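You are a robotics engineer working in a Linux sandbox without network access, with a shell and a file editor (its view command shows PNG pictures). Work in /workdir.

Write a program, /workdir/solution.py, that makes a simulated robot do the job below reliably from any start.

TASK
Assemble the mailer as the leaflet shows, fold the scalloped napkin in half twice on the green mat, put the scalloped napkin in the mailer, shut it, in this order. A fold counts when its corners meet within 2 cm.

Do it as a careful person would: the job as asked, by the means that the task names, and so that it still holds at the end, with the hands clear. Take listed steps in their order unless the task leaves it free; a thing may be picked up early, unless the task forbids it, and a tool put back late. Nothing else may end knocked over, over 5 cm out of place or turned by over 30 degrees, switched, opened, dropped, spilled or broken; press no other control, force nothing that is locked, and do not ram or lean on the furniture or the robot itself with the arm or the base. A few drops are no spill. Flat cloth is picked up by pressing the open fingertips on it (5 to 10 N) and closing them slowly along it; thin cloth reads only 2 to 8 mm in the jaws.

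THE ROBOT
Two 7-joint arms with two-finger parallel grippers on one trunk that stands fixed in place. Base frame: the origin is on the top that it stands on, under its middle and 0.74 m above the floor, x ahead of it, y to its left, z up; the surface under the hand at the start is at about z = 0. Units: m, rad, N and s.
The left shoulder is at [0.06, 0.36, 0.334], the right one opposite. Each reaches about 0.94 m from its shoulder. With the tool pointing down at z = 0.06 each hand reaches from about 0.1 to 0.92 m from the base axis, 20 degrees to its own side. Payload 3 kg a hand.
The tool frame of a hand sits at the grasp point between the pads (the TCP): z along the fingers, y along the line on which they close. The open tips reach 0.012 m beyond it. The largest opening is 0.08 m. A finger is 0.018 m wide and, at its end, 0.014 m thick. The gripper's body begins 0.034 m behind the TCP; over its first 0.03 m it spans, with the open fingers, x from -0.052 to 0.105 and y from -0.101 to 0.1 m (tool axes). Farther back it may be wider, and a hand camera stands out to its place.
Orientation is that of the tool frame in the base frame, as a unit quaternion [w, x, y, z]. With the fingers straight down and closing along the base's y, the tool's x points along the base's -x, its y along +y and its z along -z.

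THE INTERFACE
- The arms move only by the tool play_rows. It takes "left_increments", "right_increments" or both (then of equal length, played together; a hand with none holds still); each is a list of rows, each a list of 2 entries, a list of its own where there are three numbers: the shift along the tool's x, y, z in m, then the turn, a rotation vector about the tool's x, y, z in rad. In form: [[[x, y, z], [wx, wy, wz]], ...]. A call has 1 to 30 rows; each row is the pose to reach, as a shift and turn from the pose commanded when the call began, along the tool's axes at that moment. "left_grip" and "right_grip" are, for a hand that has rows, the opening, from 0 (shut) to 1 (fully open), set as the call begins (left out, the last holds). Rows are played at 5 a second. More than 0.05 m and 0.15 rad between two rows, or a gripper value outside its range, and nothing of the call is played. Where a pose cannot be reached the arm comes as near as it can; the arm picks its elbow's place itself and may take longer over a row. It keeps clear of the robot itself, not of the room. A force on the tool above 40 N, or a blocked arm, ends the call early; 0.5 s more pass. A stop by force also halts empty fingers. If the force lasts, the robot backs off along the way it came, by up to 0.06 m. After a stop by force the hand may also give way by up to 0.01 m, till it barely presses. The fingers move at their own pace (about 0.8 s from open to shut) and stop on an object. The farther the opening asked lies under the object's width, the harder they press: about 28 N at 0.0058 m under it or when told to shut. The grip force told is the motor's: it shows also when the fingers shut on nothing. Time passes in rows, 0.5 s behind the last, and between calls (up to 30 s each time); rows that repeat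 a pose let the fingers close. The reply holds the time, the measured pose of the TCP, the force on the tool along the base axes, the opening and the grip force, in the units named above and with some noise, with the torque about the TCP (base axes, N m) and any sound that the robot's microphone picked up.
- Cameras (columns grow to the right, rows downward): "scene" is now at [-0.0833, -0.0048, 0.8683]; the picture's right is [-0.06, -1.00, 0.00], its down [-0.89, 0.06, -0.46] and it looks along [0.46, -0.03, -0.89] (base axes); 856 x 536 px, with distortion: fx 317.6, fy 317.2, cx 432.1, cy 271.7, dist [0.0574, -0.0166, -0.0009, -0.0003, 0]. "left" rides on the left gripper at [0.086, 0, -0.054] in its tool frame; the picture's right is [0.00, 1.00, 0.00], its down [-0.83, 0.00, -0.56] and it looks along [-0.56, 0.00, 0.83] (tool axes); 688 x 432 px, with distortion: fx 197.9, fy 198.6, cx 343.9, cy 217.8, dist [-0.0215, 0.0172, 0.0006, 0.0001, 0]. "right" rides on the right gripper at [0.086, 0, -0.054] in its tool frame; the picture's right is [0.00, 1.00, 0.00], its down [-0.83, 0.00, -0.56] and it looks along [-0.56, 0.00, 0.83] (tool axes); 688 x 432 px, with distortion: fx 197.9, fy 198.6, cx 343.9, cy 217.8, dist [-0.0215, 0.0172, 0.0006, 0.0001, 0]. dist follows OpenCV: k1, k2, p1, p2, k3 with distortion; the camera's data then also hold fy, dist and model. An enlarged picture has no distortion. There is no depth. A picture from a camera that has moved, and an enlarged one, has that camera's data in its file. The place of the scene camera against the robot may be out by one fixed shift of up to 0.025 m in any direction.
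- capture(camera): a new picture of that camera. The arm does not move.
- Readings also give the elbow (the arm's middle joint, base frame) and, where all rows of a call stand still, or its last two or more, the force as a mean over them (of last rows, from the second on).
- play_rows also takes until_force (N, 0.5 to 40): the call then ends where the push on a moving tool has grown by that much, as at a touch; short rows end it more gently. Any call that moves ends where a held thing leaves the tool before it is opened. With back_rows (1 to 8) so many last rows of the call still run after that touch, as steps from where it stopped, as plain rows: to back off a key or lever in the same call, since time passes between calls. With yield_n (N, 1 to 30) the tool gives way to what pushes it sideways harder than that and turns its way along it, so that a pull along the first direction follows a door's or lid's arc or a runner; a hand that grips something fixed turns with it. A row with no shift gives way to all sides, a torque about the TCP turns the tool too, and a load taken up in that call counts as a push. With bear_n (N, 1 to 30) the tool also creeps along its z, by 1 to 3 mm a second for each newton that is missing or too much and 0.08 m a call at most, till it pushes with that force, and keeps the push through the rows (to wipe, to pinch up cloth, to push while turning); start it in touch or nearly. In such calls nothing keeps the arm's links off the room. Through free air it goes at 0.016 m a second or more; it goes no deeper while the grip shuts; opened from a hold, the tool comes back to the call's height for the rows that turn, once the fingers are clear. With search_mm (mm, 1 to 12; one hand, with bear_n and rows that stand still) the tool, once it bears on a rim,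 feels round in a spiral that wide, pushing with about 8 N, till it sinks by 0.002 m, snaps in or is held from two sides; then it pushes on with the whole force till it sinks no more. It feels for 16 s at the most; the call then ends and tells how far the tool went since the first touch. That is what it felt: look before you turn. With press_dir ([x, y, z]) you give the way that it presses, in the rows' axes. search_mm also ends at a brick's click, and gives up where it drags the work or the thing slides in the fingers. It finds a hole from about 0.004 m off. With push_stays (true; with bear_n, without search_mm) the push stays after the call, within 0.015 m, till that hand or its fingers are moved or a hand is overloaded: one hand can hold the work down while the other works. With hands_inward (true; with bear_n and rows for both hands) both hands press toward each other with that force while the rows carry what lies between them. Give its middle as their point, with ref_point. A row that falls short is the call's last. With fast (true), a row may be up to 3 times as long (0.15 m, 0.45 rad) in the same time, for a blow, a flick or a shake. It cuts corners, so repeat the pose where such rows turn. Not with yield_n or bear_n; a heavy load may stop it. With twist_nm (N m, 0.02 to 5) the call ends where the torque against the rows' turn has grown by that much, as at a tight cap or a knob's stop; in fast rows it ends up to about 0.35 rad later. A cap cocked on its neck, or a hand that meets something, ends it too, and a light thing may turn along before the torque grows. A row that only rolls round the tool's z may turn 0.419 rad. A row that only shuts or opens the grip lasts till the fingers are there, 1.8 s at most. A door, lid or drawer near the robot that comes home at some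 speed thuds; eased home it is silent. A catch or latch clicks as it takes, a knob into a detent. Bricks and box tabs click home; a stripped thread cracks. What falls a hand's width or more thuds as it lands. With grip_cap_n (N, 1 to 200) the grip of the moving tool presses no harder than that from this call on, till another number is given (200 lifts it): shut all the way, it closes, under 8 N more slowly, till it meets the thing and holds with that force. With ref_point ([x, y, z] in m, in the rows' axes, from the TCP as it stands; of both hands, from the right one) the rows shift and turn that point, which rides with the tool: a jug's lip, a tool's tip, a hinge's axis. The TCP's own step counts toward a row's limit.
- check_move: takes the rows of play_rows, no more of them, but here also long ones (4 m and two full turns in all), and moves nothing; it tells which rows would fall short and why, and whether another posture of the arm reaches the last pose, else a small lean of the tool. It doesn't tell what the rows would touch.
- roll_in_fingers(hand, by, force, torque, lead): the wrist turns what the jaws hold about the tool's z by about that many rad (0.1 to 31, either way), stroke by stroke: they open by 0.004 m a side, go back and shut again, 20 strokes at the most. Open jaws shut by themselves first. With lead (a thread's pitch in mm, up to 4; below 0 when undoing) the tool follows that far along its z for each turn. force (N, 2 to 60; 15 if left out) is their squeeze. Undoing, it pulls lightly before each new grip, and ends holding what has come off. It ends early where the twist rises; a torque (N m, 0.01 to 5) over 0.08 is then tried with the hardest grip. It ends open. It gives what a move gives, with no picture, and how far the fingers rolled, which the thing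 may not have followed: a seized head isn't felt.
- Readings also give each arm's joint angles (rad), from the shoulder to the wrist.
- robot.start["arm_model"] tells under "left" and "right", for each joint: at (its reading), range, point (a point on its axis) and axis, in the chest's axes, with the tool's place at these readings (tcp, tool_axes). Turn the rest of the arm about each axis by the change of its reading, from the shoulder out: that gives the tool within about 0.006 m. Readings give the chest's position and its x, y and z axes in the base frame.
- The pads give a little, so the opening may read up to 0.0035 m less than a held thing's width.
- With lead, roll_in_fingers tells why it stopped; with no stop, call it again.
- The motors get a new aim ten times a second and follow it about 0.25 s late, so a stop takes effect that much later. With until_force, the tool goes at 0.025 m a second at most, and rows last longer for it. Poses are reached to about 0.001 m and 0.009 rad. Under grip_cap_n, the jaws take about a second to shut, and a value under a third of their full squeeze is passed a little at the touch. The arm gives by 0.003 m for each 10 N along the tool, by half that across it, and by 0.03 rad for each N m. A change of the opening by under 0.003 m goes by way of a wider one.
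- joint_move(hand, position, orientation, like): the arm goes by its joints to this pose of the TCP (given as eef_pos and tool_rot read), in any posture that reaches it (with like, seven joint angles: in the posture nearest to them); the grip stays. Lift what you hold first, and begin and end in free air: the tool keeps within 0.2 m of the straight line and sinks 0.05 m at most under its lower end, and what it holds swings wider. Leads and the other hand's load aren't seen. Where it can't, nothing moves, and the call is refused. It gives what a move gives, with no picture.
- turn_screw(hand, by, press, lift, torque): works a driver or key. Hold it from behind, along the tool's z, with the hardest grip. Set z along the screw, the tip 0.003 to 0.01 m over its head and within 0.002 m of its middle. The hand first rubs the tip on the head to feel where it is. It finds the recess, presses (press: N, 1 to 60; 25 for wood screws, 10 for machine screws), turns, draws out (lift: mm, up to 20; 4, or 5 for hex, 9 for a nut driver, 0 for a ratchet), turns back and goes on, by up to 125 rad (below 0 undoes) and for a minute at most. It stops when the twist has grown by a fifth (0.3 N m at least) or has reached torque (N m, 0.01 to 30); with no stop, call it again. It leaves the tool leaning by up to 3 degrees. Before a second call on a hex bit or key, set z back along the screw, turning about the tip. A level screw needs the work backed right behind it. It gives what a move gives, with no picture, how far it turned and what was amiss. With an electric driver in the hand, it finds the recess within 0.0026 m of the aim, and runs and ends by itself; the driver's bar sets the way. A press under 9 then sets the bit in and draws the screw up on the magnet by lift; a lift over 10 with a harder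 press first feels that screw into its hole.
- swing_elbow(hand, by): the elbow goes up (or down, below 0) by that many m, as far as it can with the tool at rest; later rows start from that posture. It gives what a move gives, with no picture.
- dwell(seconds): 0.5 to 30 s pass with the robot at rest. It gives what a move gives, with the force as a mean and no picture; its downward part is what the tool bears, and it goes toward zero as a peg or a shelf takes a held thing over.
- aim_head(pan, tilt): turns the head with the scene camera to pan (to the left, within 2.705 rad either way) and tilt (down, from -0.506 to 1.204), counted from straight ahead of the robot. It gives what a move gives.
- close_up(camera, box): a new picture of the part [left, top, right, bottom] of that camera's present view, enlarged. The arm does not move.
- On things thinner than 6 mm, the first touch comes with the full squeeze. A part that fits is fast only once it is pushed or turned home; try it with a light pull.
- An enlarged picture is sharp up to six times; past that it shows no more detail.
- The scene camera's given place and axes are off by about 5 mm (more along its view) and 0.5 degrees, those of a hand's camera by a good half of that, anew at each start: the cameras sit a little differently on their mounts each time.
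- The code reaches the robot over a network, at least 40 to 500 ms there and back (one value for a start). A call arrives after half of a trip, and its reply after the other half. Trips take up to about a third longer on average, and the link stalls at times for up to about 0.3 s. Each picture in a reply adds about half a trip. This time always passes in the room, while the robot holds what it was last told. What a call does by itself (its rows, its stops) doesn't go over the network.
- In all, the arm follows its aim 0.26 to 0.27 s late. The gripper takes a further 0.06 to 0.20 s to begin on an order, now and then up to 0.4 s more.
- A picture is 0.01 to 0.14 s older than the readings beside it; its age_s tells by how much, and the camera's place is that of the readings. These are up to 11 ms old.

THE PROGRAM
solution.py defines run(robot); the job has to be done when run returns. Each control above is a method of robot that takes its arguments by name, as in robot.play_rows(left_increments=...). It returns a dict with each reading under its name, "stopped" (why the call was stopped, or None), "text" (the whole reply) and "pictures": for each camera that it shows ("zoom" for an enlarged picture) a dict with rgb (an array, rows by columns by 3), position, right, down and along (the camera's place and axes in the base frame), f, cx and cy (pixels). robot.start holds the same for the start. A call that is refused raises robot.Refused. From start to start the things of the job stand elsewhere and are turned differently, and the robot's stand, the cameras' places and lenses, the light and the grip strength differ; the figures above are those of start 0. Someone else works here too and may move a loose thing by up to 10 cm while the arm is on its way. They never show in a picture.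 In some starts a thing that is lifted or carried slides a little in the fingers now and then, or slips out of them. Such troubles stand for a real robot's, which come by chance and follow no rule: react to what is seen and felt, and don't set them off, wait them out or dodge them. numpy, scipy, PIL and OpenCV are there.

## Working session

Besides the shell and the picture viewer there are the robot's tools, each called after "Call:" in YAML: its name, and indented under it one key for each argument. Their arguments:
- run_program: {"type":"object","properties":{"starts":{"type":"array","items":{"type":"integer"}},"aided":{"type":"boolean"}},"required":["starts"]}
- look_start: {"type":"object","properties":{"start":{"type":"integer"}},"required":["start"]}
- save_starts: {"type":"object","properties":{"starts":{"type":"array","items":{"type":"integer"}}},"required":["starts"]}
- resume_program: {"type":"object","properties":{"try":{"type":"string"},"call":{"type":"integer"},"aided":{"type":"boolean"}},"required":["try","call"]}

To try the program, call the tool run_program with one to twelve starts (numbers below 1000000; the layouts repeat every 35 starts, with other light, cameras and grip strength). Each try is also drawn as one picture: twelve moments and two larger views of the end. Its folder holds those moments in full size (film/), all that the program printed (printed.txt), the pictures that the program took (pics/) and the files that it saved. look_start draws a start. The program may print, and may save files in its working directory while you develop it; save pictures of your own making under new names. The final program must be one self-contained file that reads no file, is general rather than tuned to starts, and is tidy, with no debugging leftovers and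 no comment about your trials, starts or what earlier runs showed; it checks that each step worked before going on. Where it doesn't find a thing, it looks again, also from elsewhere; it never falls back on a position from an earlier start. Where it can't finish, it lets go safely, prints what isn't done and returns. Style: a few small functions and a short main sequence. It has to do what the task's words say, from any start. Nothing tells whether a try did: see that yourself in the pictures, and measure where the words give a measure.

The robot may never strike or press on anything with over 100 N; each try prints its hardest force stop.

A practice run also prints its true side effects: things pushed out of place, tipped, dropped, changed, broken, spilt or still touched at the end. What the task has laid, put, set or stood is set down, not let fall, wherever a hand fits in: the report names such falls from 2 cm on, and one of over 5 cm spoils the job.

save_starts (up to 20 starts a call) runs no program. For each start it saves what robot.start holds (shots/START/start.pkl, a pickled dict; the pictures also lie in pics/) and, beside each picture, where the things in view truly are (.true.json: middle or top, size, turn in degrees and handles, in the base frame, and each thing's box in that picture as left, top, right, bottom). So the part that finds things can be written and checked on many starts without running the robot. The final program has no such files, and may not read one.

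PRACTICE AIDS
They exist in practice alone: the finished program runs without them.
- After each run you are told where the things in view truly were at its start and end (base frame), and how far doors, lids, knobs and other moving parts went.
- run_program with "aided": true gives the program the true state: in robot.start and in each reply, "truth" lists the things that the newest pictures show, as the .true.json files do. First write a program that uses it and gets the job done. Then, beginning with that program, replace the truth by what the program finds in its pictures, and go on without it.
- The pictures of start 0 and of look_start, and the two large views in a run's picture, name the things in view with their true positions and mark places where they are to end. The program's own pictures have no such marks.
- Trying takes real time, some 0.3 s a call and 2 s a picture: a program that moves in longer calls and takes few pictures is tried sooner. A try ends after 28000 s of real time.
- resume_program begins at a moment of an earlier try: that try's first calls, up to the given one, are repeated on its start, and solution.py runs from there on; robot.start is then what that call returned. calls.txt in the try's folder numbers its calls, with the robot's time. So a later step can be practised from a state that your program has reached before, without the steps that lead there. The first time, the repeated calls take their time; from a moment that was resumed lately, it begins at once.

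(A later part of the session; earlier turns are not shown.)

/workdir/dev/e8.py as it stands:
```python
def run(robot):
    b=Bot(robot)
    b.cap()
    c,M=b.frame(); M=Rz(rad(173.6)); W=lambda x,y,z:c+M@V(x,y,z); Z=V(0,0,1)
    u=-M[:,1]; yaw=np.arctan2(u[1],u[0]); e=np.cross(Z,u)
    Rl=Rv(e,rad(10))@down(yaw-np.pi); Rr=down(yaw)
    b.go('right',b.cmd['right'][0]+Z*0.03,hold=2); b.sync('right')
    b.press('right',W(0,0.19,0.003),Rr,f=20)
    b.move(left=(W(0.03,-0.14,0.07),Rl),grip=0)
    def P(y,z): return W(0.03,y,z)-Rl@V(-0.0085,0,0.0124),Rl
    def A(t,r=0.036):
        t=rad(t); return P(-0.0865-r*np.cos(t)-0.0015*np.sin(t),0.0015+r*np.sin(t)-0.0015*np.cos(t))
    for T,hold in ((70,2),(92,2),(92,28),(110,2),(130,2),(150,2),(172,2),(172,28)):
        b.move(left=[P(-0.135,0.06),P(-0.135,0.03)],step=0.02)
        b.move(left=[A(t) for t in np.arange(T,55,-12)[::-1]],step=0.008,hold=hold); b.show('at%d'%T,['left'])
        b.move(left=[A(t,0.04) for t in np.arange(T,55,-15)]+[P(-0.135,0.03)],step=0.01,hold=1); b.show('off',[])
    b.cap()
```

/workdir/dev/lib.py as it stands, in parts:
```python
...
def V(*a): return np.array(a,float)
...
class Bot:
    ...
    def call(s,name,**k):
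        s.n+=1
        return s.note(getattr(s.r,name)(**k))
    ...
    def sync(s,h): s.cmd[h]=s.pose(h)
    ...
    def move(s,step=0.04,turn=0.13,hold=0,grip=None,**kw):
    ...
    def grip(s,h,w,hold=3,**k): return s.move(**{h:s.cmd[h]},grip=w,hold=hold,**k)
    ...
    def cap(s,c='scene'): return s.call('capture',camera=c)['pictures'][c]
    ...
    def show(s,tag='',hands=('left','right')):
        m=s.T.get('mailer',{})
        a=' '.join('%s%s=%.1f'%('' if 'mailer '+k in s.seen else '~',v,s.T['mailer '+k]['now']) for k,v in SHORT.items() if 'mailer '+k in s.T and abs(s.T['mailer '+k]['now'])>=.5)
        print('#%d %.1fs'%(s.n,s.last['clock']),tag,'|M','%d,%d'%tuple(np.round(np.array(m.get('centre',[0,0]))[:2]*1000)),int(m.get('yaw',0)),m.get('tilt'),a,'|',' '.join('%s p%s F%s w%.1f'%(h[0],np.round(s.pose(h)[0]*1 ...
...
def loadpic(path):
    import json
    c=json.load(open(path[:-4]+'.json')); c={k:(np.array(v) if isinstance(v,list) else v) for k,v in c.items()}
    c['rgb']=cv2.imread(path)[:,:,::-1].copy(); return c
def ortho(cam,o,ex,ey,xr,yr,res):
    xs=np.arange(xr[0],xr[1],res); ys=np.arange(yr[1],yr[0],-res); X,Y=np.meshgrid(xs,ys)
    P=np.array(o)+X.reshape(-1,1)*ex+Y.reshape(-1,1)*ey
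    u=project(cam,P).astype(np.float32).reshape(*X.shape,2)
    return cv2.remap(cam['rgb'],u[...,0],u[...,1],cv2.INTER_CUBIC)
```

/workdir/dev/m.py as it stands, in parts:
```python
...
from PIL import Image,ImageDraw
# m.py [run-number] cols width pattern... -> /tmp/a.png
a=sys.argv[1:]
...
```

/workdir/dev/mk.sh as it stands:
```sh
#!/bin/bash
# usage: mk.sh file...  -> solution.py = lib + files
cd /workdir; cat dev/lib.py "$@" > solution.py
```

Call:
resume_program:
  try: "025_start12"
  call: 23
  aided: true

```text
start 12: the program ran to its end; ended at 139 s after 33 calls; force stops 2, the hardest at 50 N; side effects: post box lid is still touched; picture: runs/026_start12/film.png
truly, at the start (base frame, m): mailer middle [0.408, -0.252, 0.002], turned 174.0 degrees; scalloped napkin middle [0.366, 0.179, 0.003], its own corners [[0.237, 0.301, 0.004], [0.243, 0.056, 0.004], [0.49, 0.061, 0.004], [0.484, 0.305, 0.004]], 100% lying open; green mat top [0.37, 0.18, 0.003], turned -90.0 degrees; mailer inside top [0.408, -0.256, 0.003], turned 174.0 degrees; mailer leaflet middle [0.639, 0.206, 0.133], turned -88.0 degrees; mailer left outer wall middle [0.53, -0.265, 0.002], turned to 0.0 degrees (shut 90.0, open 0.0); mailer back wall middle [0.396, -0.362, 0.002], turned to -0.0 degrees (shut 90.0, open 0.0); mailer left wall top middle [0.557, -0.269, 0.002], turned to 0.0 degrees (shut 90.0, open 0.0); mailer front wall middle [0.421, -0.142, 0.002], turned to 0.0 degrees (shut 90.0, open 0.0); mailer left back ear middle [0.529, -0.375, 0.002], turned to 0.0 degrees (shut 90.0, open 0.0); mailer left inner wall middle [0.584, -0.271, 0.002], turned to 0.0 degrees (shut 90.0, open 0.0); mailer left front ear middle [0.553, -0.158, 0.002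], turned to -0.0 degrees (shut 90.0, open 0.0); mailer right outer wall middle [0.287, -0.238, 0.002], turned to 0.0 degrees (shut 90.0, open 0.0); mailer right wall top middle [0.259, -0.235, 0.002], turned to 0.0 degrees (shut 90.0, open 0.0); mailer right back ear middle [0.263, -0.346, 0.002], turned to 0.0 degrees (shut 90.0, open 0.0); mailer right front ear middle [0.287, -0.128, 0.002], turned to -0.0 degrees (shut 90.0, open 0.0)
truly, at the end (base frame, m): mailer middle [0.406, -0.289, 0.002], turned 175.0 degrees; scalloped napkin middle [0.366, 0.179, 0.003], its own corners [[0.237, 0.301, 0.004], [0.243, 0.056, 0.004], [0.49, 0.061, 0.004], [0.484, 0.305, 0.004]], 100% lying open; green mat top [0.37, 0.18, 0.003], turned -90.0 degrees; mailer inside top [0.406, -0.293, 0.003], turned 175.0 degrees; mailer back wall middle [0.396, -0.4, 0.002], turned to -0.2 degrees (shut 90.0, open 0.0); mailer lid middle [0.387, -0.508, 0.002], turned to 0.1 degrees (shut 90.0, open 0.0); mailer front wall middle [0.416, -0.182, 0.013], turned to 28.5 degrees (shut 90.0, open 0.0); mailer right lid wing middle [0.282, -0.504, 0.002], turned to 0.4 degrees (shut 90.0, open 0.0); mailer left lid wing middle [0.49, -0.523, 0.002], turned to 0.3 degrees (shut 90.0, open 0.0); mailer right front ear middle [0.282, -0.171, 0.012], turned to -0.1 degrees (shut 90.0, open 0.0); mailer right back ear middle [0.263, -0.386, 0.002], turned to 0.1 degrees (shut 90.0, open 0.0); mailer left back ear middle [0.53, -0.41, 0.002], turned to 0.0 degrees (shut 90.0, open 0.0); mailer tuck flap middle [0.377, -0.613, 0.002], turned to -0.0 degrees (shut 90.0, open 0.0); mailer left front ear middle [0.549, -0.195, 0.012], turned to -0.1 degrees (shut 90.0, open 0.0); mailer right outer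 wall middle [0.284, -0.278, 0.002], turned to 0.2 degrees (shut 90.0, open 0.0); mailer left outer wall middle [0.528, -0.3, 0.002], turned to 0.2 degrees (shut 90.0, open 0.0)
truly, parts that move: mailer left outer wall turns from 90 (shut) to 0 (open) degrees: 0 at the start, 0 to 0.5 on the way, 0.2 at the end; mailer back wall turns from 90 (shut) to 0 (open) degrees: -0 at the start, -0.2 to 5.2 on the way, -0.2 at the end; mailer left wall top turns from 90 (shut) to 0 (open) degrees: 0 at the start, 0 to 0 on the way, -0 at the end; mailer front wall turns from 90 (shut) to 0 (open) degrees: 0 at the start, -0.1 to 92.3 on the way, 28.5 at the end; mailer left back ear turns from 90 (shut) to 0 (open) degrees: 0 at the start, 0 to 0.1 on the way, 0 at the end; mailer left inner wall turns from 90 (shut) to 0 (open) degrees: 0 at the start, 0 to 0 on the way, -0 at the end; mailer left front ear turns from 90 (shut) to 0 (open) degrees: -0 at the start, -0.1 to -0 on the way, -0.1 at the end; mailer right outer wall turns from 90 (shut) to 0 (open) degrees: 0 at the start, 0 to 0.6 on the way, 0.2 at the end
   #5 stopped in row 6 (right hand): the force on the tool passed its limit at 43 N (the readings are from after the stop); the commanded pose is now the measured one
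#8 61.6s at70 |M 409,-256 174 0 F=69.3 ro=0.5 | l p[ 391.8 -139.8   45.2] F[-0.1  1.5  0.2] w0.0
#9 63.8s off |M 409,-256 174 0 F=47.9 ro=0.5 | 
#11 68.4s at92 |M 407,-279 174 1 F=55.5 B=1.1 | l p[ 390.1 -153.6   47.8] F[ 0.  -0.5  0.2] w0.0
#12 71.1s off |M 407,-279 174 0 F=47.9 | 
#15 81.8s at92 |M 407,-284 175 0 F=49.9 | l p[ 390.5 -154.7   49.5] F[1.7 4.4 4.4] w0.0
#16 84.5s off |M 407,-284 175 0 F=47.9 | 
#18 89.3s at110 |M 407,-290 175 0 F=55.7 | l p[ 389.9 -164.5   52.2] F[-2.3  9.5 12.7] w0.0
#19 92.6s off |M 407,-290 175 0 F=47.9 | 
#21 97.7s at130 |M 407,-290 175 0 F=74.1 | l p[ 388.2 -177.8   57.7] F[-7.2 13.2 35.8] w0.0
#22 101.5s off |M 407,-290 175 0 F=47.9 | 
   #24 stopped in row 12 (left hand): the force on the tool passed its limit at 50 N (the readings are from after the stop); the commanded pose is now the measured one
#24 106.4s at150 |M 407,-290 175 0 F=48.2 | l p[ 387.5 -179.2   57.1] F[-1.  -0.2 -0.9] w0.0
#25 111.1s off |M 407,-290 175 0 F=41.8 | 
#27 116.8s at172 |M 407,-290 175 0 F=14.1 | l p[ 388.2 -190.2   21. ] F[0.7 1.8 5.8] w0.0
#28 121.8s off |M 406,-289 175 0 F=30.9 | 
#31 133.6s at172 |M 406,-290 175 0 F=14.4 | l p[ 388.  -189.9   21.3] F[0.8 1.1 4.3] w0.0
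#32 138.6s off |M 406,-289 175 0 F=28.4 |
```

```bash
cd /workdir
sed -i "s/    b.go('right',b.cmd\['right'\]\[0\]+Z\*0.03)/    b.go('right',b.cmd['right'][0]+Z*0.03,hold=2); b.sync('right')/; s/f=16)/f=20)/" dev/e8.py; dev/mk.sh dev/e8.py
```

```text
(no output)
```

Call:
resume_program:
  try: "025_start12"
  call: 23
  aided: true

```text
start 12: the program ran to its end; ended at 141 s after 33 calls; force stops 1, the hardest at 40 N; side effects: post box lid is still touched; picture: runs/027_start12/film.png
truly, at the start (base frame, m): mailer middle [0.408, -0.252, 0.002], turned 174.0 degrees; scalloped napkin middle [0.366, 0.179, 0.003], its own corners [[0.237, 0.301, 0.004], [0.243, 0.056, 0.004], [0.49, 0.061, 0.004], [0.484, 0.305, 0.004]], 100% lying open; green mat top [0.37, 0.18, 0.003], turned -90.0 degrees; mailer inside top [0.408, -0.256, 0.003], turned 174.0 degrees; mailer leaflet middle [0.639, 0.206, 0.133], turned -88.0 degrees; mailer left outer wall middle [0.53, -0.265, 0.002], turned to 0.0 degrees (shut 90.0, open 0.0); mailer back wall middle [0.396, -0.362, 0.002], turned to -0.0 degrees (shut 90.0, open 0.0); mailer left wall top middle [0.557, -0.269, 0.002], turned to 0.0 degrees (shut 90.0, open 0.0); mailer front wall middle [0.421, -0.142, 0.002], turned to 0.0 degrees (shut 90.0, open 0.0); mailer left back ear middle [0.529, -0.375, 0.002], turned to 0.0 degrees (shut 90.0, open 0.0); mailer left inner wall middle [0.584, -0.271, 0.002], turned to 0.0 degrees (shut 90.0, open 0.0); mailer left front ear middle [0.553, -0.158, 0.002], turned to -0.0 degrees (shut 90.0, open 0.0); mailer right outer wall middle [0.287, -0.238, 0.002], turned to 0.0 degrees (shut 90.0, open 0.0); mailer right wall top middle [0.259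, -0.235, 0.002], turned to 0.0 degrees (shut 90.0, open 0.0); mailer right back ear middle [0.263, -0.346, 0.002], turned to 0.0 degrees (shut 90.0, open 0.0); mailer right front ear middle [0.287, -0.128, 0.002], turned to -0.0 degrees (shut 90.0, open 0.0)
truly, at the end (base frame, m): mailer middle [0.409, -0.273, 0.002], turned 174.0 degrees; scalloped napkin middle [0.366, 0.179, 0.003], its own corners [[0.237, 0.301, 0.004], [0.243, 0.056, 0.004], [0.49, 0.061, 0.004], [0.484, 0.305, 0.004]], 100% lying open; green mat top [0.37, 0.18, 0.003], turned -90.0 degrees; mailer inside top [0.408, -0.277, 0.003], turned 174.0 degrees; mailer lid middle [0.384, -0.491, 0.002], turned to 0.0 degrees (shut 90.0, open 0.0); mailer back wall middle [0.396, -0.383, 0.002], turned to -0.0 degrees (shut 90.0, open 0.0); mailer front wall middle [0.419, -0.185, 0.025], turned to 85.8 degrees (shut 90.0, open 0.0); mailer right lid wing middle [0.28, -0.485, 0.002], turned to 1.2 degrees (shut 90.0, open 0.0); mailer left lid wing middle [0.487, -0.508, 0.002], turned to 0.9 degrees (shut 90.0, open 0.0); mailer right front ear middle [0.287, -0.166, 0.024], turned to -6.9 degrees (shut 90.0, open 0.0); mailer right back ear middle [0.264, -0.367, 0.002], turned to 0.6 degrees (shut 90.0, open 0.0); mailer tuck flap middle [0.372, -0.596, 0.002], turned to 0.1 degrees (shut 90.0, open 0.0); mailer left back ear middle [0.53, -0.397, 0.002], turned to 0.4 degrees (shut 90.0, open 0.0); mailer left front ear middle [0.552, -0.196, 0.024], turned to -6.8 degrees (shut 90.0, open 0.0); mailer right outer wall middle [0.287, -0.259, 0.002], turned to 0.0 degrees (shut 90.0, open 0.0); mailer right wall top middle [0.26, -0.256, 0.002], turned to 0.0 degrees (shut 90.0, open 0.0)
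truly, parts that move: mailer left outer wall turns from 90 (shut) to 0 (open) degrees: 0 at the start, 0 to 0.5 on the way, 0.4 at the end; mailer back wall turns from 90 (shut) to 0 (open) degrees: -0 at the start, -0 to 0.9 on the way, -0 at the end; mailer left wall top turns from 90 (shut) to 0 (open) degrees: 0 at the start, 0 to 0 on the way, -0 at the end; mailer front wall turns from 90 (shut) to 0 (open) degrees: 0 at the start, 0 to 145.1 on the way, 85.8 at the end; mailer left back ear turns from 90 (shut) to 0 (open) degrees: 0 at the start, 0 to 0.5 on the way, 0.4 at the end; mailer left inner wall turns from 90 (shut) to 0 (open) degrees: 0 at the start, 0 to 0 on the way, -0 at the end; mailer left front ear turns from 90 (shut) to 0 (open) degrees: -0 at the start, -20 to -0 on the way, -6.8 at the end; mailer right outer wall turns from 90 (shut) to 0 (open) degrees: 0 at the start, 0 to 0.5 on the way, 0 at the end
#8 62.7s at70 |M 409,-255 174 0 F=70.4 ro=0.5 | l p[ 392.3 -140.2   45.4] F[0.  3.1 0.5] w0.0
#9 64.8s off |M 409,-255 174 0 F=47.9 ro=0.5 | 
#11 69.3s at92 |M 409,-255 174 1 F=87.6 B=0.9 ro=0.5 | l p[ 390.6 -153.    47.5] F[0.7 4.5 0.8] w0.0
#12 72.0s off |M 409,-255 174 0 F=48.2 ro=0.5 | 
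#15 82.7s at92 |M 409,-255 174 0 F=90.8 ro=0.5 | l p[ 390.  -154.5   46.9] F[0.7 4.2 0.7] w0.0
#16 85.5s off |M 409,-255 174 0 F=51.7 ro=0.5 | 
#18 90.3s at110 |M 409,-255 174 1 F=107.8 B=0.5 ro=0.5 | l p[ 388.9 -165.1   46.9] F[1.1 4.5 0.1] w0.0
#19 93.8s off |M 409,-255 174 0 F=57.6 ro=0.5 | 
#21 98.9s at130 |M 409,-255 174 0 F=127.9 | l p[ 387.6 -175.4   40.3] F[1.1 4.9 1.2] w0.0
#22 102.7s off |M 409,-256 174 0 F=67.2 | 
#24 108.2s at150 |M 409,-258 174 0 F=140.2 lfe=-6.0 rfe=-6.0 rw=0.5 | l p[ 387.4 -183.    34.9] F[-0.4 12.4  8. ] w0.0
#25 112.5s off |M 408,-260 174 0 F=75.8 lfe=-0.8 rfe=-0.8 rw=0.6 | 
   #27 stopped in row 14 (right hand): the force on the tool passed its limit at 40 N (the readings are from after the stop); the commanded pose is now the measured one
#27 117.9s at172 |M 410,-269 173 0 F=134.3 lfe=-0.5 rfe=-0.5 lbe=0.5 rbe=0.7 lw=1.0 rw=1.2 | l p[ 389.5 -190.1   36.3] F[0.4 1.9 4.6] w0.0
#28 123.1s off |M 409,-271 173 0 F=78.2 lfe=-0.8 rfe=-0.8 lbe=0.5 rbe=0.7 lw=1.0 rw=1.2 | 
#31 135.1s at172 |M 410,-273 173 0 F=145.1 lfe=-20.0 rfe=-20.0 rbe=0.6 lw=0.9 rw=1.2 | l p[ 387.4 -190.8   26.3] F[-0.3  3.9 18.6] w0.0
#32 140.0s off |M 409,-273 174 0 F=85.8 lfe=-6.8 rfe=-6.9 rbe=0.6 lw=0.9 rw=1.2 |
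```

```bash
cd /workdir
python3 - <<'E'
s=open('dev/e8.py').read()
s=s.replace("((70,2),(92,2),(92,28),(110,2),(130,2),(150,2),(172,2),(172,28))","((132,0),(132,10),(132,20),(132,30),(132,60))").replace("step=0.008,hold=hold); b.show('at%d'%T,['left'])","step=0.008,hold=2)\n        for t in (min(hold,30),hold-30):\n            if t>0: b.call('dwell',seconds=t)\n        b.show('at%d'%T,['left'])").replace("    b.cap()\n    c,M","    c,M").replace("hold=1); b.show('off',[])\n    b.cap()","hold=1); b.show('off',[])\n    b.call('dwell',seconds=30); b.show('later',[])")
open('dev/e8.py','w').write(s)
E
dev/mk.sh dev/e8.py
```

```text
(no output)
```

Call:
resume_program:
  try: "025_start12"
  call: 23
  aided: true

```text
start 12: the program ran to its end; ended at 259 s after 26 calls; force stops 1, the hardest at 40 N; side effects: post box lid is still touched; picture: runs/028_start12/film.png
truly, at the start (base frame, m): mailer middle [0.408, -0.252, 0.002], turned 174.0 degrees; scalloped napkin middle [0.366, 0.179, 0.003], its own corners [[0.237, 0.301, 0.004], [0.243, 0.056, 0.004], [0.49, 0.061, 0.004], [0.484, 0.305, 0.004]], 100% lying open; green mat top [0.37, 0.18, 0.003], turned -90.0 degrees; mailer inside top [0.408, -0.256, 0.003], turned 174.0 degrees; mailer leaflet middle [0.639, 0.206, 0.133], turned -88.0 degrees; mailer left outer wall middle [0.53, -0.265, 0.002], turned to 0.0 degrees (shut 90.0, open 0.0); mailer back wall middle [0.396, -0.362, 0.002], turned to -0.0 degrees (shut 90.0, open 0.0); mailer left wall top middle [0.557, -0.269, 0.002], turned to 0.0 degrees (shut 90.0, open 0.0); mailer front wall middle [0.421, -0.142, 0.002], turned to 0.0 degrees (shut 90.0, open 0.0); mailer left back ear middle [0.529, -0.375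, 0.002], turned to 0.0 degrees (shut 90.0, open 0.0); mailer left inner wall middle [0.584, -0.271, 0.002], turned to 0.0 degrees (shut 90.0, open 0.0); mailer left front ear middle [0.553, -0.158, 0.002], turned to -0.0 degrees (shut 90.0, open 0.0); mailer right outer wall middle [0.287, -0.238, 0.002], turned to 0.0 degrees (shut 90.0, open 0.0); mailer right wall top middle [0.259, -0.235, 0.002], turned to 0.0 degrees (shut 90.0, open 0.0); mailer right back ear middle [0.263, -0.346, 0.002], turned to 0.0 degrees (shut 90.0, open 0.0); mailer right front ear middle [0.287, -0.128, 0.002], turned to -0.0 degrees (shut 90.0, open 0.0)
truly, at the end (base frame, m): mailer middle [0.404, -0.29, 0.002], turned 175.0 degrees; scalloped napkin middle [0.366, 0.179, 0.003], its own corners [[0.237, 0.301, 0.004], [0.243, 0.056, 0.004], [0.49, 0.061, 0.004], [0.484, 0.305, 0.004]], 100% lying open; green mat top [0.37, 0.18, 0.003], turned -90.0 degrees; mailer inside top [0.404, -0.294, 0.003], turned 175.0 degrees; mailer back wall middle [0.395, -0.4, 0.002], turned to -0.0 degrees (shut 90.0, open 0.0); mailer lid middle [0.385, -0.508, 0.002], turned to 0.0 degrees (shut 90.0, open 0.0); mailer front wall middle [0.412, -0.195, 0.024], turned to 68.7 degrees (shut 90.0, open 0.0); mailer right lid wing middle [0.281, -0.505, 0.002], turned to 0.4 degrees (shut 90.0, open 0.0); mailer left lid wing middle [0.489, -0.523, 0.002], turned to 0.4 degrees (shut 90.0, open 0.0); mailer right front ear middle [0.279, -0.184, 0.023], turned to -0.2 degrees (shut 90.0, open 0.0); mailer right back ear middle [0.262, -0.387, 0.002], turned to 0.0 degrees (shut 90.0, open 0.0); mailer left back ear middle [0.528, -0.41, 0.002], turned to 0.0 degrees (shut 90.0, open 0.0); mailer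 tuck flap middle [0.376, -0.613, 0.002], turned to 0.3 degrees (shut 90.0, open 0.0); mailer left front ear middle [0.546, -0.207, 0.023], turned to -0.2 degrees (shut 90.0, open 0.0); mailer right outer wall middle [0.282, -0.279, 0.002], turned to 0.0 degrees (shut 90.0, open 0.0); mailer left outer wall middle [0.526, -0.3, 0.002], turned to 0.0 degrees (shut 90.0, open 0.0)
truly, parts that move: mailer left outer wall turns from 90 (shut) to 0 (open) degrees: 0 at the start, 0 to 0.5 on the way, 0 at the end; mailer back wall turns from 90 (shut) to 0 (open) degrees: -0 at the start, -0 to 1 on the way, -0 at the end; mailer left wall top turns from 90 (shut) to 0 (open) degrees: 0 at the start, 0 to 0 on the way, -0 at the end; mailer front wall turns from 90 (shut) to 0 (open) degrees: 0 at the start, 0 to 130.9 on the way, 68.7 at the end; mailer left back ear turns from 90 (shut) to 0 (open) degrees: 0 at the start, 0 to 0 on the way, 0 at the end; mailer left inner wall turns from 90 (shut) to 0 (open) degrees: 0 at the start, 0 to 0 on the way, -0 at the end; mailer left front ear turns from 90 (shut) to 0 (open) degrees: -0 at the start, -0.2 to -0 on the way, -0.2 at the end; mailer right outer wall turns from 90 (shut) to 0 (open) degrees: 0 at the start, 0 to 0.5 on the way, 0 at the end
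#7 62.6s at132 |M 409,-256 174 1 F=130.9 B=1.0 | l p[ 388.8 -175.1   38.3] F[0.  5.9 1.8] w0.0
#8 66.6s off |M 409,-256 174 0 F=68.7 | 
   #10 stopped in row 10 (right hand): the force on the tool passed its limit at 40 N (the readings are from after the stop); the commanded pose is now the measured one
#11 82.3s at132 |M 406,-278 175 1 F=73.0 B=0.5 lw=0.5 rw=0.5 | l p[ 390.3 -165.6   45. ] F[-0.5 -0.2 -0.1] w0.0
#12 86.4s off |M 404,-290 175 0 F=68.7 lw=0.5 rw=0.5 | 
#15 112.8s at132 |M 404,-290 175 0 F=72.5 lw=0.5 | l p[ 388.3 -177.6   38.8] F[-0.1  1.8  0.1] w0.0
#16 116.7s off |M 404,-290 175 0 F=68.7 lw=0.5 | 
#19 152.8s at132 |M 404,-290 175 0 F=71.9 lw=0.5 | l p[ 388.9 -177.3   39.1] F[0. 0. 1.] w0.0
#20 156.8s off |M 404,-290 175 0 F=68.7 lw=0.5 | 
#24 223.7s at132 |M 404,-290 175 0 F=71.2 lw=0.5 | l p[ 389.3 -177.    39.9] F[ 0.   0.8 -0.1] w0.0
#25 227.7s off |M 404,-290 175 0 F=68.7 lw=0.5 | 
#26 258.6s later |M 404,-290 175 0 F=68.7 |
```

```bash
cd /workdir; python3 - <<'E'
s=open('dev/e8.py').read()
s=s.replace("f=20)","f=14)").replace("b.move(left=[A(t) for t in np.arange(T,55,-12)[::-1]],step=0.008,hold=2)","b.move(left=[A(60,0.04)],step=0.008)\n        b.move(left=[A(t,0.042-(t-60)*0.0001) for t in np.arange(T,60,-6)[::-1]],step=0.008,hold=2); b.show('in')").replace("((132,0),(132,10),(132,20),(132,30),(132,60))","((130,5),(130,10),(130,20),(130,40))").replace("    b.call('dwell',seconds=30); b.show('later',[])","")
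open('dev/e8.py','w').write(s)
E
dev/mk.sh dev/e8.py
```

```text
(no output)
```

Call:
resume_program:
  try: "025_start12"
  call: 23
  aided: true

```text
start 12: the program ran to its end; ended at 182 s after 26 calls; force stops 0; side effects: post box lid is still touched; picture: runs/029_start12/film.png
truly, at the start (base frame, m): mailer middle [0.408, -0.252, 0.002], turned 174.0 degrees; scalloped napkin middle [0.366, 0.179, 0.003], its own corners [[0.237, 0.301, 0.004], [0.243, 0.056, 0.004], [0.49, 0.061, 0.004], [0.484, 0.305, 0.004]], 100% lying open; green mat top [0.37, 0.18, 0.003], turned -90.0 degrees; mailer inside top [0.408, -0.256, 0.003], turned 174.0 degrees; mailer leaflet middle [0.639, 0.206, 0.133], turned -88.0 degrees; mailer left outer wall middle [0.53, -0.265, 0.002], turned to 0.0 degrees (shut 90.0, open 0.0); mailer back wall middle [0.396, -0.362, 0.002], turned to -0.0 degrees (shut 90.0, open 0.0); mailer left wall top middle [0.557, -0.269, 0.002], turned to 0.0 degrees (shut 90.0, open 0.0); mailer front wall middle [0.421, -0.142, 0.002], turned to 0.0 degrees (shut 90.0, open 0.0); mailer left back ear middle [0.529, -0.375, 0.002], turned to 0.0 degrees (shut 90.0, open 0.0); mailer left inner wall middle [0.584, -0.271, 0.002], turned to 0.0 degrees (shut 90.0, open 0.0); mailer left front ear middle [0.553, -0.158, 0.002], turned to -0.0 degrees (shut 90.0, open 0.0); mailer right outer wall middle [0.287, -0.238, 0.002], turned to 0.0 degrees (shut 90.0, open 0.0); mailer right wall top middle [0.259, -0.235, 0.002], turned to 0.0 degrees (shut 90.0, open 0.0); mailer right back ear middle [0.263, -0.346, 0.002], turned to 0.0 degrees (shut 90.0, open 0.0); mailer right front ear middle [0.287, -0.128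, 0.002], turned to -0.0 degrees (shut 90.0, open 0.0)
truly, at the end (base frame, m): mailer middle [0.409, -0.256, 0.002], turned 174.0 degrees; scalloped napkin middle [0.366, 0.179, 0.003], its own corners [[0.237, 0.301, 0.004], [0.243, 0.056, 0.004], [0.49, 0.061, 0.004], [0.484, 0.305, 0.004]], 100% lying open; green mat top [0.37, 0.18, 0.003], turned -90.0 degrees; mailer inside top [0.408, -0.26, 0.003], turned 174.0 degrees; mailer lid middle [0.385, -0.474, 0.002], turned to 0.0 degrees (shut 90.0, open 0.0); mailer front wall middle [0.419, -0.164, 0.025], turned to 75.5 degrees (shut 90.0, open 0.0); mailer back wall middle [0.397, -0.366, 0.002], turned to -0.0 degrees (shut 90.0, open 0.0); mailer left lid wing middle [0.488, -0.491, 0.002], turned to 0.1 degrees (shut 90.0, open 0.0); mailer right lid wing middle [0.281, -0.468, 0.002], turned to 0.1 degrees (shut 90.0, open 0.0); mailer right front ear middle [0.285, -0.15, 0.024], turned to -0.1 degrees (shut 90.0, open 0.0); mailer tuck flap middle [0.374, -0.579, 0.002], turned to 0.0 degrees (shut 90.0, open 0.0); mailer left back ear middle [0.53, -0.379, 0.002], turned to 0.0 degrees (shut 90.0, open 0.0); mailer right back ear middle [0.264, -0.35, 0.002], turned to 0.1 degrees (shut 90.0, open 0.0); mailer left front ear middle [0.552, -0.179, 0.024], turned to -0.1 degrees (shut 90.0, open 0.0); mailer right outer wall middle [0.287, -0.243, 0.002], turned to 0.3 degrees (shut 90.0, open 0.0); mailer right wall top middle [0.26, -0.24, 0.002], turned to -0.0 degrees (shut 90.0, open 0.0)
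truly, parts that move: mailer left outer wall turns from 90 (shut) to 0 (open) degrees: 0 at the start, 0 to 0.5 on the way, 0.4 at the end; mailer back wall turns from 90 (shut) to 0 (open) degrees: -0 at the start, -0 to -0 on the way, -0 at the end; mailer left wall top turns from 90 (shut) to 0 (open) degrees: 0 at the start, 0 to 0 on the way, -0 at the end; mailer front wall turns from 90 (shut) to 0 (open) degrees: 0 at the start, 0 to 128.8 on the way, 75.5 at the end; mailer left back ear turns from 90 (shut) to 0 (open) degrees: 0 at the start, 0 to 0 on the way, 0 at the end; mailer left inner wall turns from 90 (shut) to 0 (open) degrees: 0 at the start, 0 to 0 on the way, -0 at the end; mailer left front ear turns from 90 (shut) to 0 (open) degrees: -0 at the start, -0.1 to -0 on the way, -0.1 at the end; mailer right outer wall turns from 90 (shut) to 0 (open) degrees: 0 at the start, 0 to 0.5 on the way, 0.3 at the end
#8 64.7s in |M 409,-256 174 0 F=128.5 | l p[ 388.5 -177.6   41.7] F[-1.2  3.2  3.8] w0.0 r p[ 388.2 -445.6   15.4] F[-0.7 -1.   8.1] w79.9
#9 70.5s at130 |M 409,-256 174 0 F=128.8 | l p[ 388.6 -177.7   41.6] F[-0.8  2.2  4.5] w0.0
#10 74.2s off |M 409,-256 174 0 F=75.0 | 
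#13 81.6s in |M 409,-256 174 0 F=127.0 | l p[ 388.2 -176.8   42.2] F[1.3 1.9 2.4] w0.0 r p[ 388.3 -445.6   15.4] F[-1.9 -1.1  8.7] w79.9
#14 92.5s at130 |M 409,-256 174 0 F=127.0 | l p[ 388.1 -176.8   42.2] F[1.3 2.7 3. ] w0.0
#15 96.3s off |M 409,-256 174 0 F=75.0 | 
#18 103.6s in |M 409,-256 174 0 F=127.8 | l p[ 389.3 -176.6   40.7] F[2.2 2.  2.9] w0.0 r p[ 388.4 -445.6   15.4] F[-1.1 -1.6  7.9] w79.9
#19 124.5s at130 |M 409,-256 174 0 F=127.8 | l p[ 389.2 -176.6   40.7] F[1.3 1.9 3.5] w0.0
#20 128.4s off |M 409,-256 174 0 F=75.5 | 
#23 135.8s in |M 409,-256 174 0 F=127.1 | l p[ 388.4 -176.5   41.9] F[-0.4  1.4  2.9] w0.0 r p[ 388.4 -445.6   15.4] F[-0.3 -1.7  8.1] w79.9
#25 177.6s at130 |M 409,-256 174 0 F=127.1 | l p[ 388.4 -176.5   41.9] F[-0.4  1.4  4.3] w0.0
#26 181.3s off |M 409,-256 174 0 F=75.5 |
```

```bash
cd /workdir
cat > /tmp/q.py <<'E'
import sys,json; sys.path.insert(0,'dev')
from lib import *
out=[]
for i in (12,4,22,20):
    c=loadpic(f'shots/{i}/pics/000_scene.png')
    T={t['name']:t for t in json.load(open(f'shots/{i}/pics/000_scene.true.json'))['things']}
    m=np.array(T['green mat']['top']); m[2]=0
    res=0.002
    im=ortho(c,m,V(0,-1,0),V(1,0,0),(-0.4,1.0),(-0.55,0.55),res).copy()
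    for k in np.arange(-0.4,1.01,0.1):
        x=int((k+0.4)/res); cv2.line(im,(x,0),(x,8),(255,255,0)); cv2.putText(im,'%.1f'%(-k),(x-10,20),0,0.35,(255,255,0))
    for k in np.arange(-0.5,0.55,0.1):
        y=int((0.55-k)/res); cv2.line(im,(690,y),(700,y),(255,255,0)); cv2.putText(im,'%.1f'%k,(660,y+3),0,0.35,(255,255,0))
    out.append(im[:550,:700])
cv2.imwrite('/tmp/a.png',np.vstack([np.hstack(out[:2]),np.hstack(out[2:])])[:,:,::-1])
E
python3 /tmp/q.py
```

```text
(no output)
```

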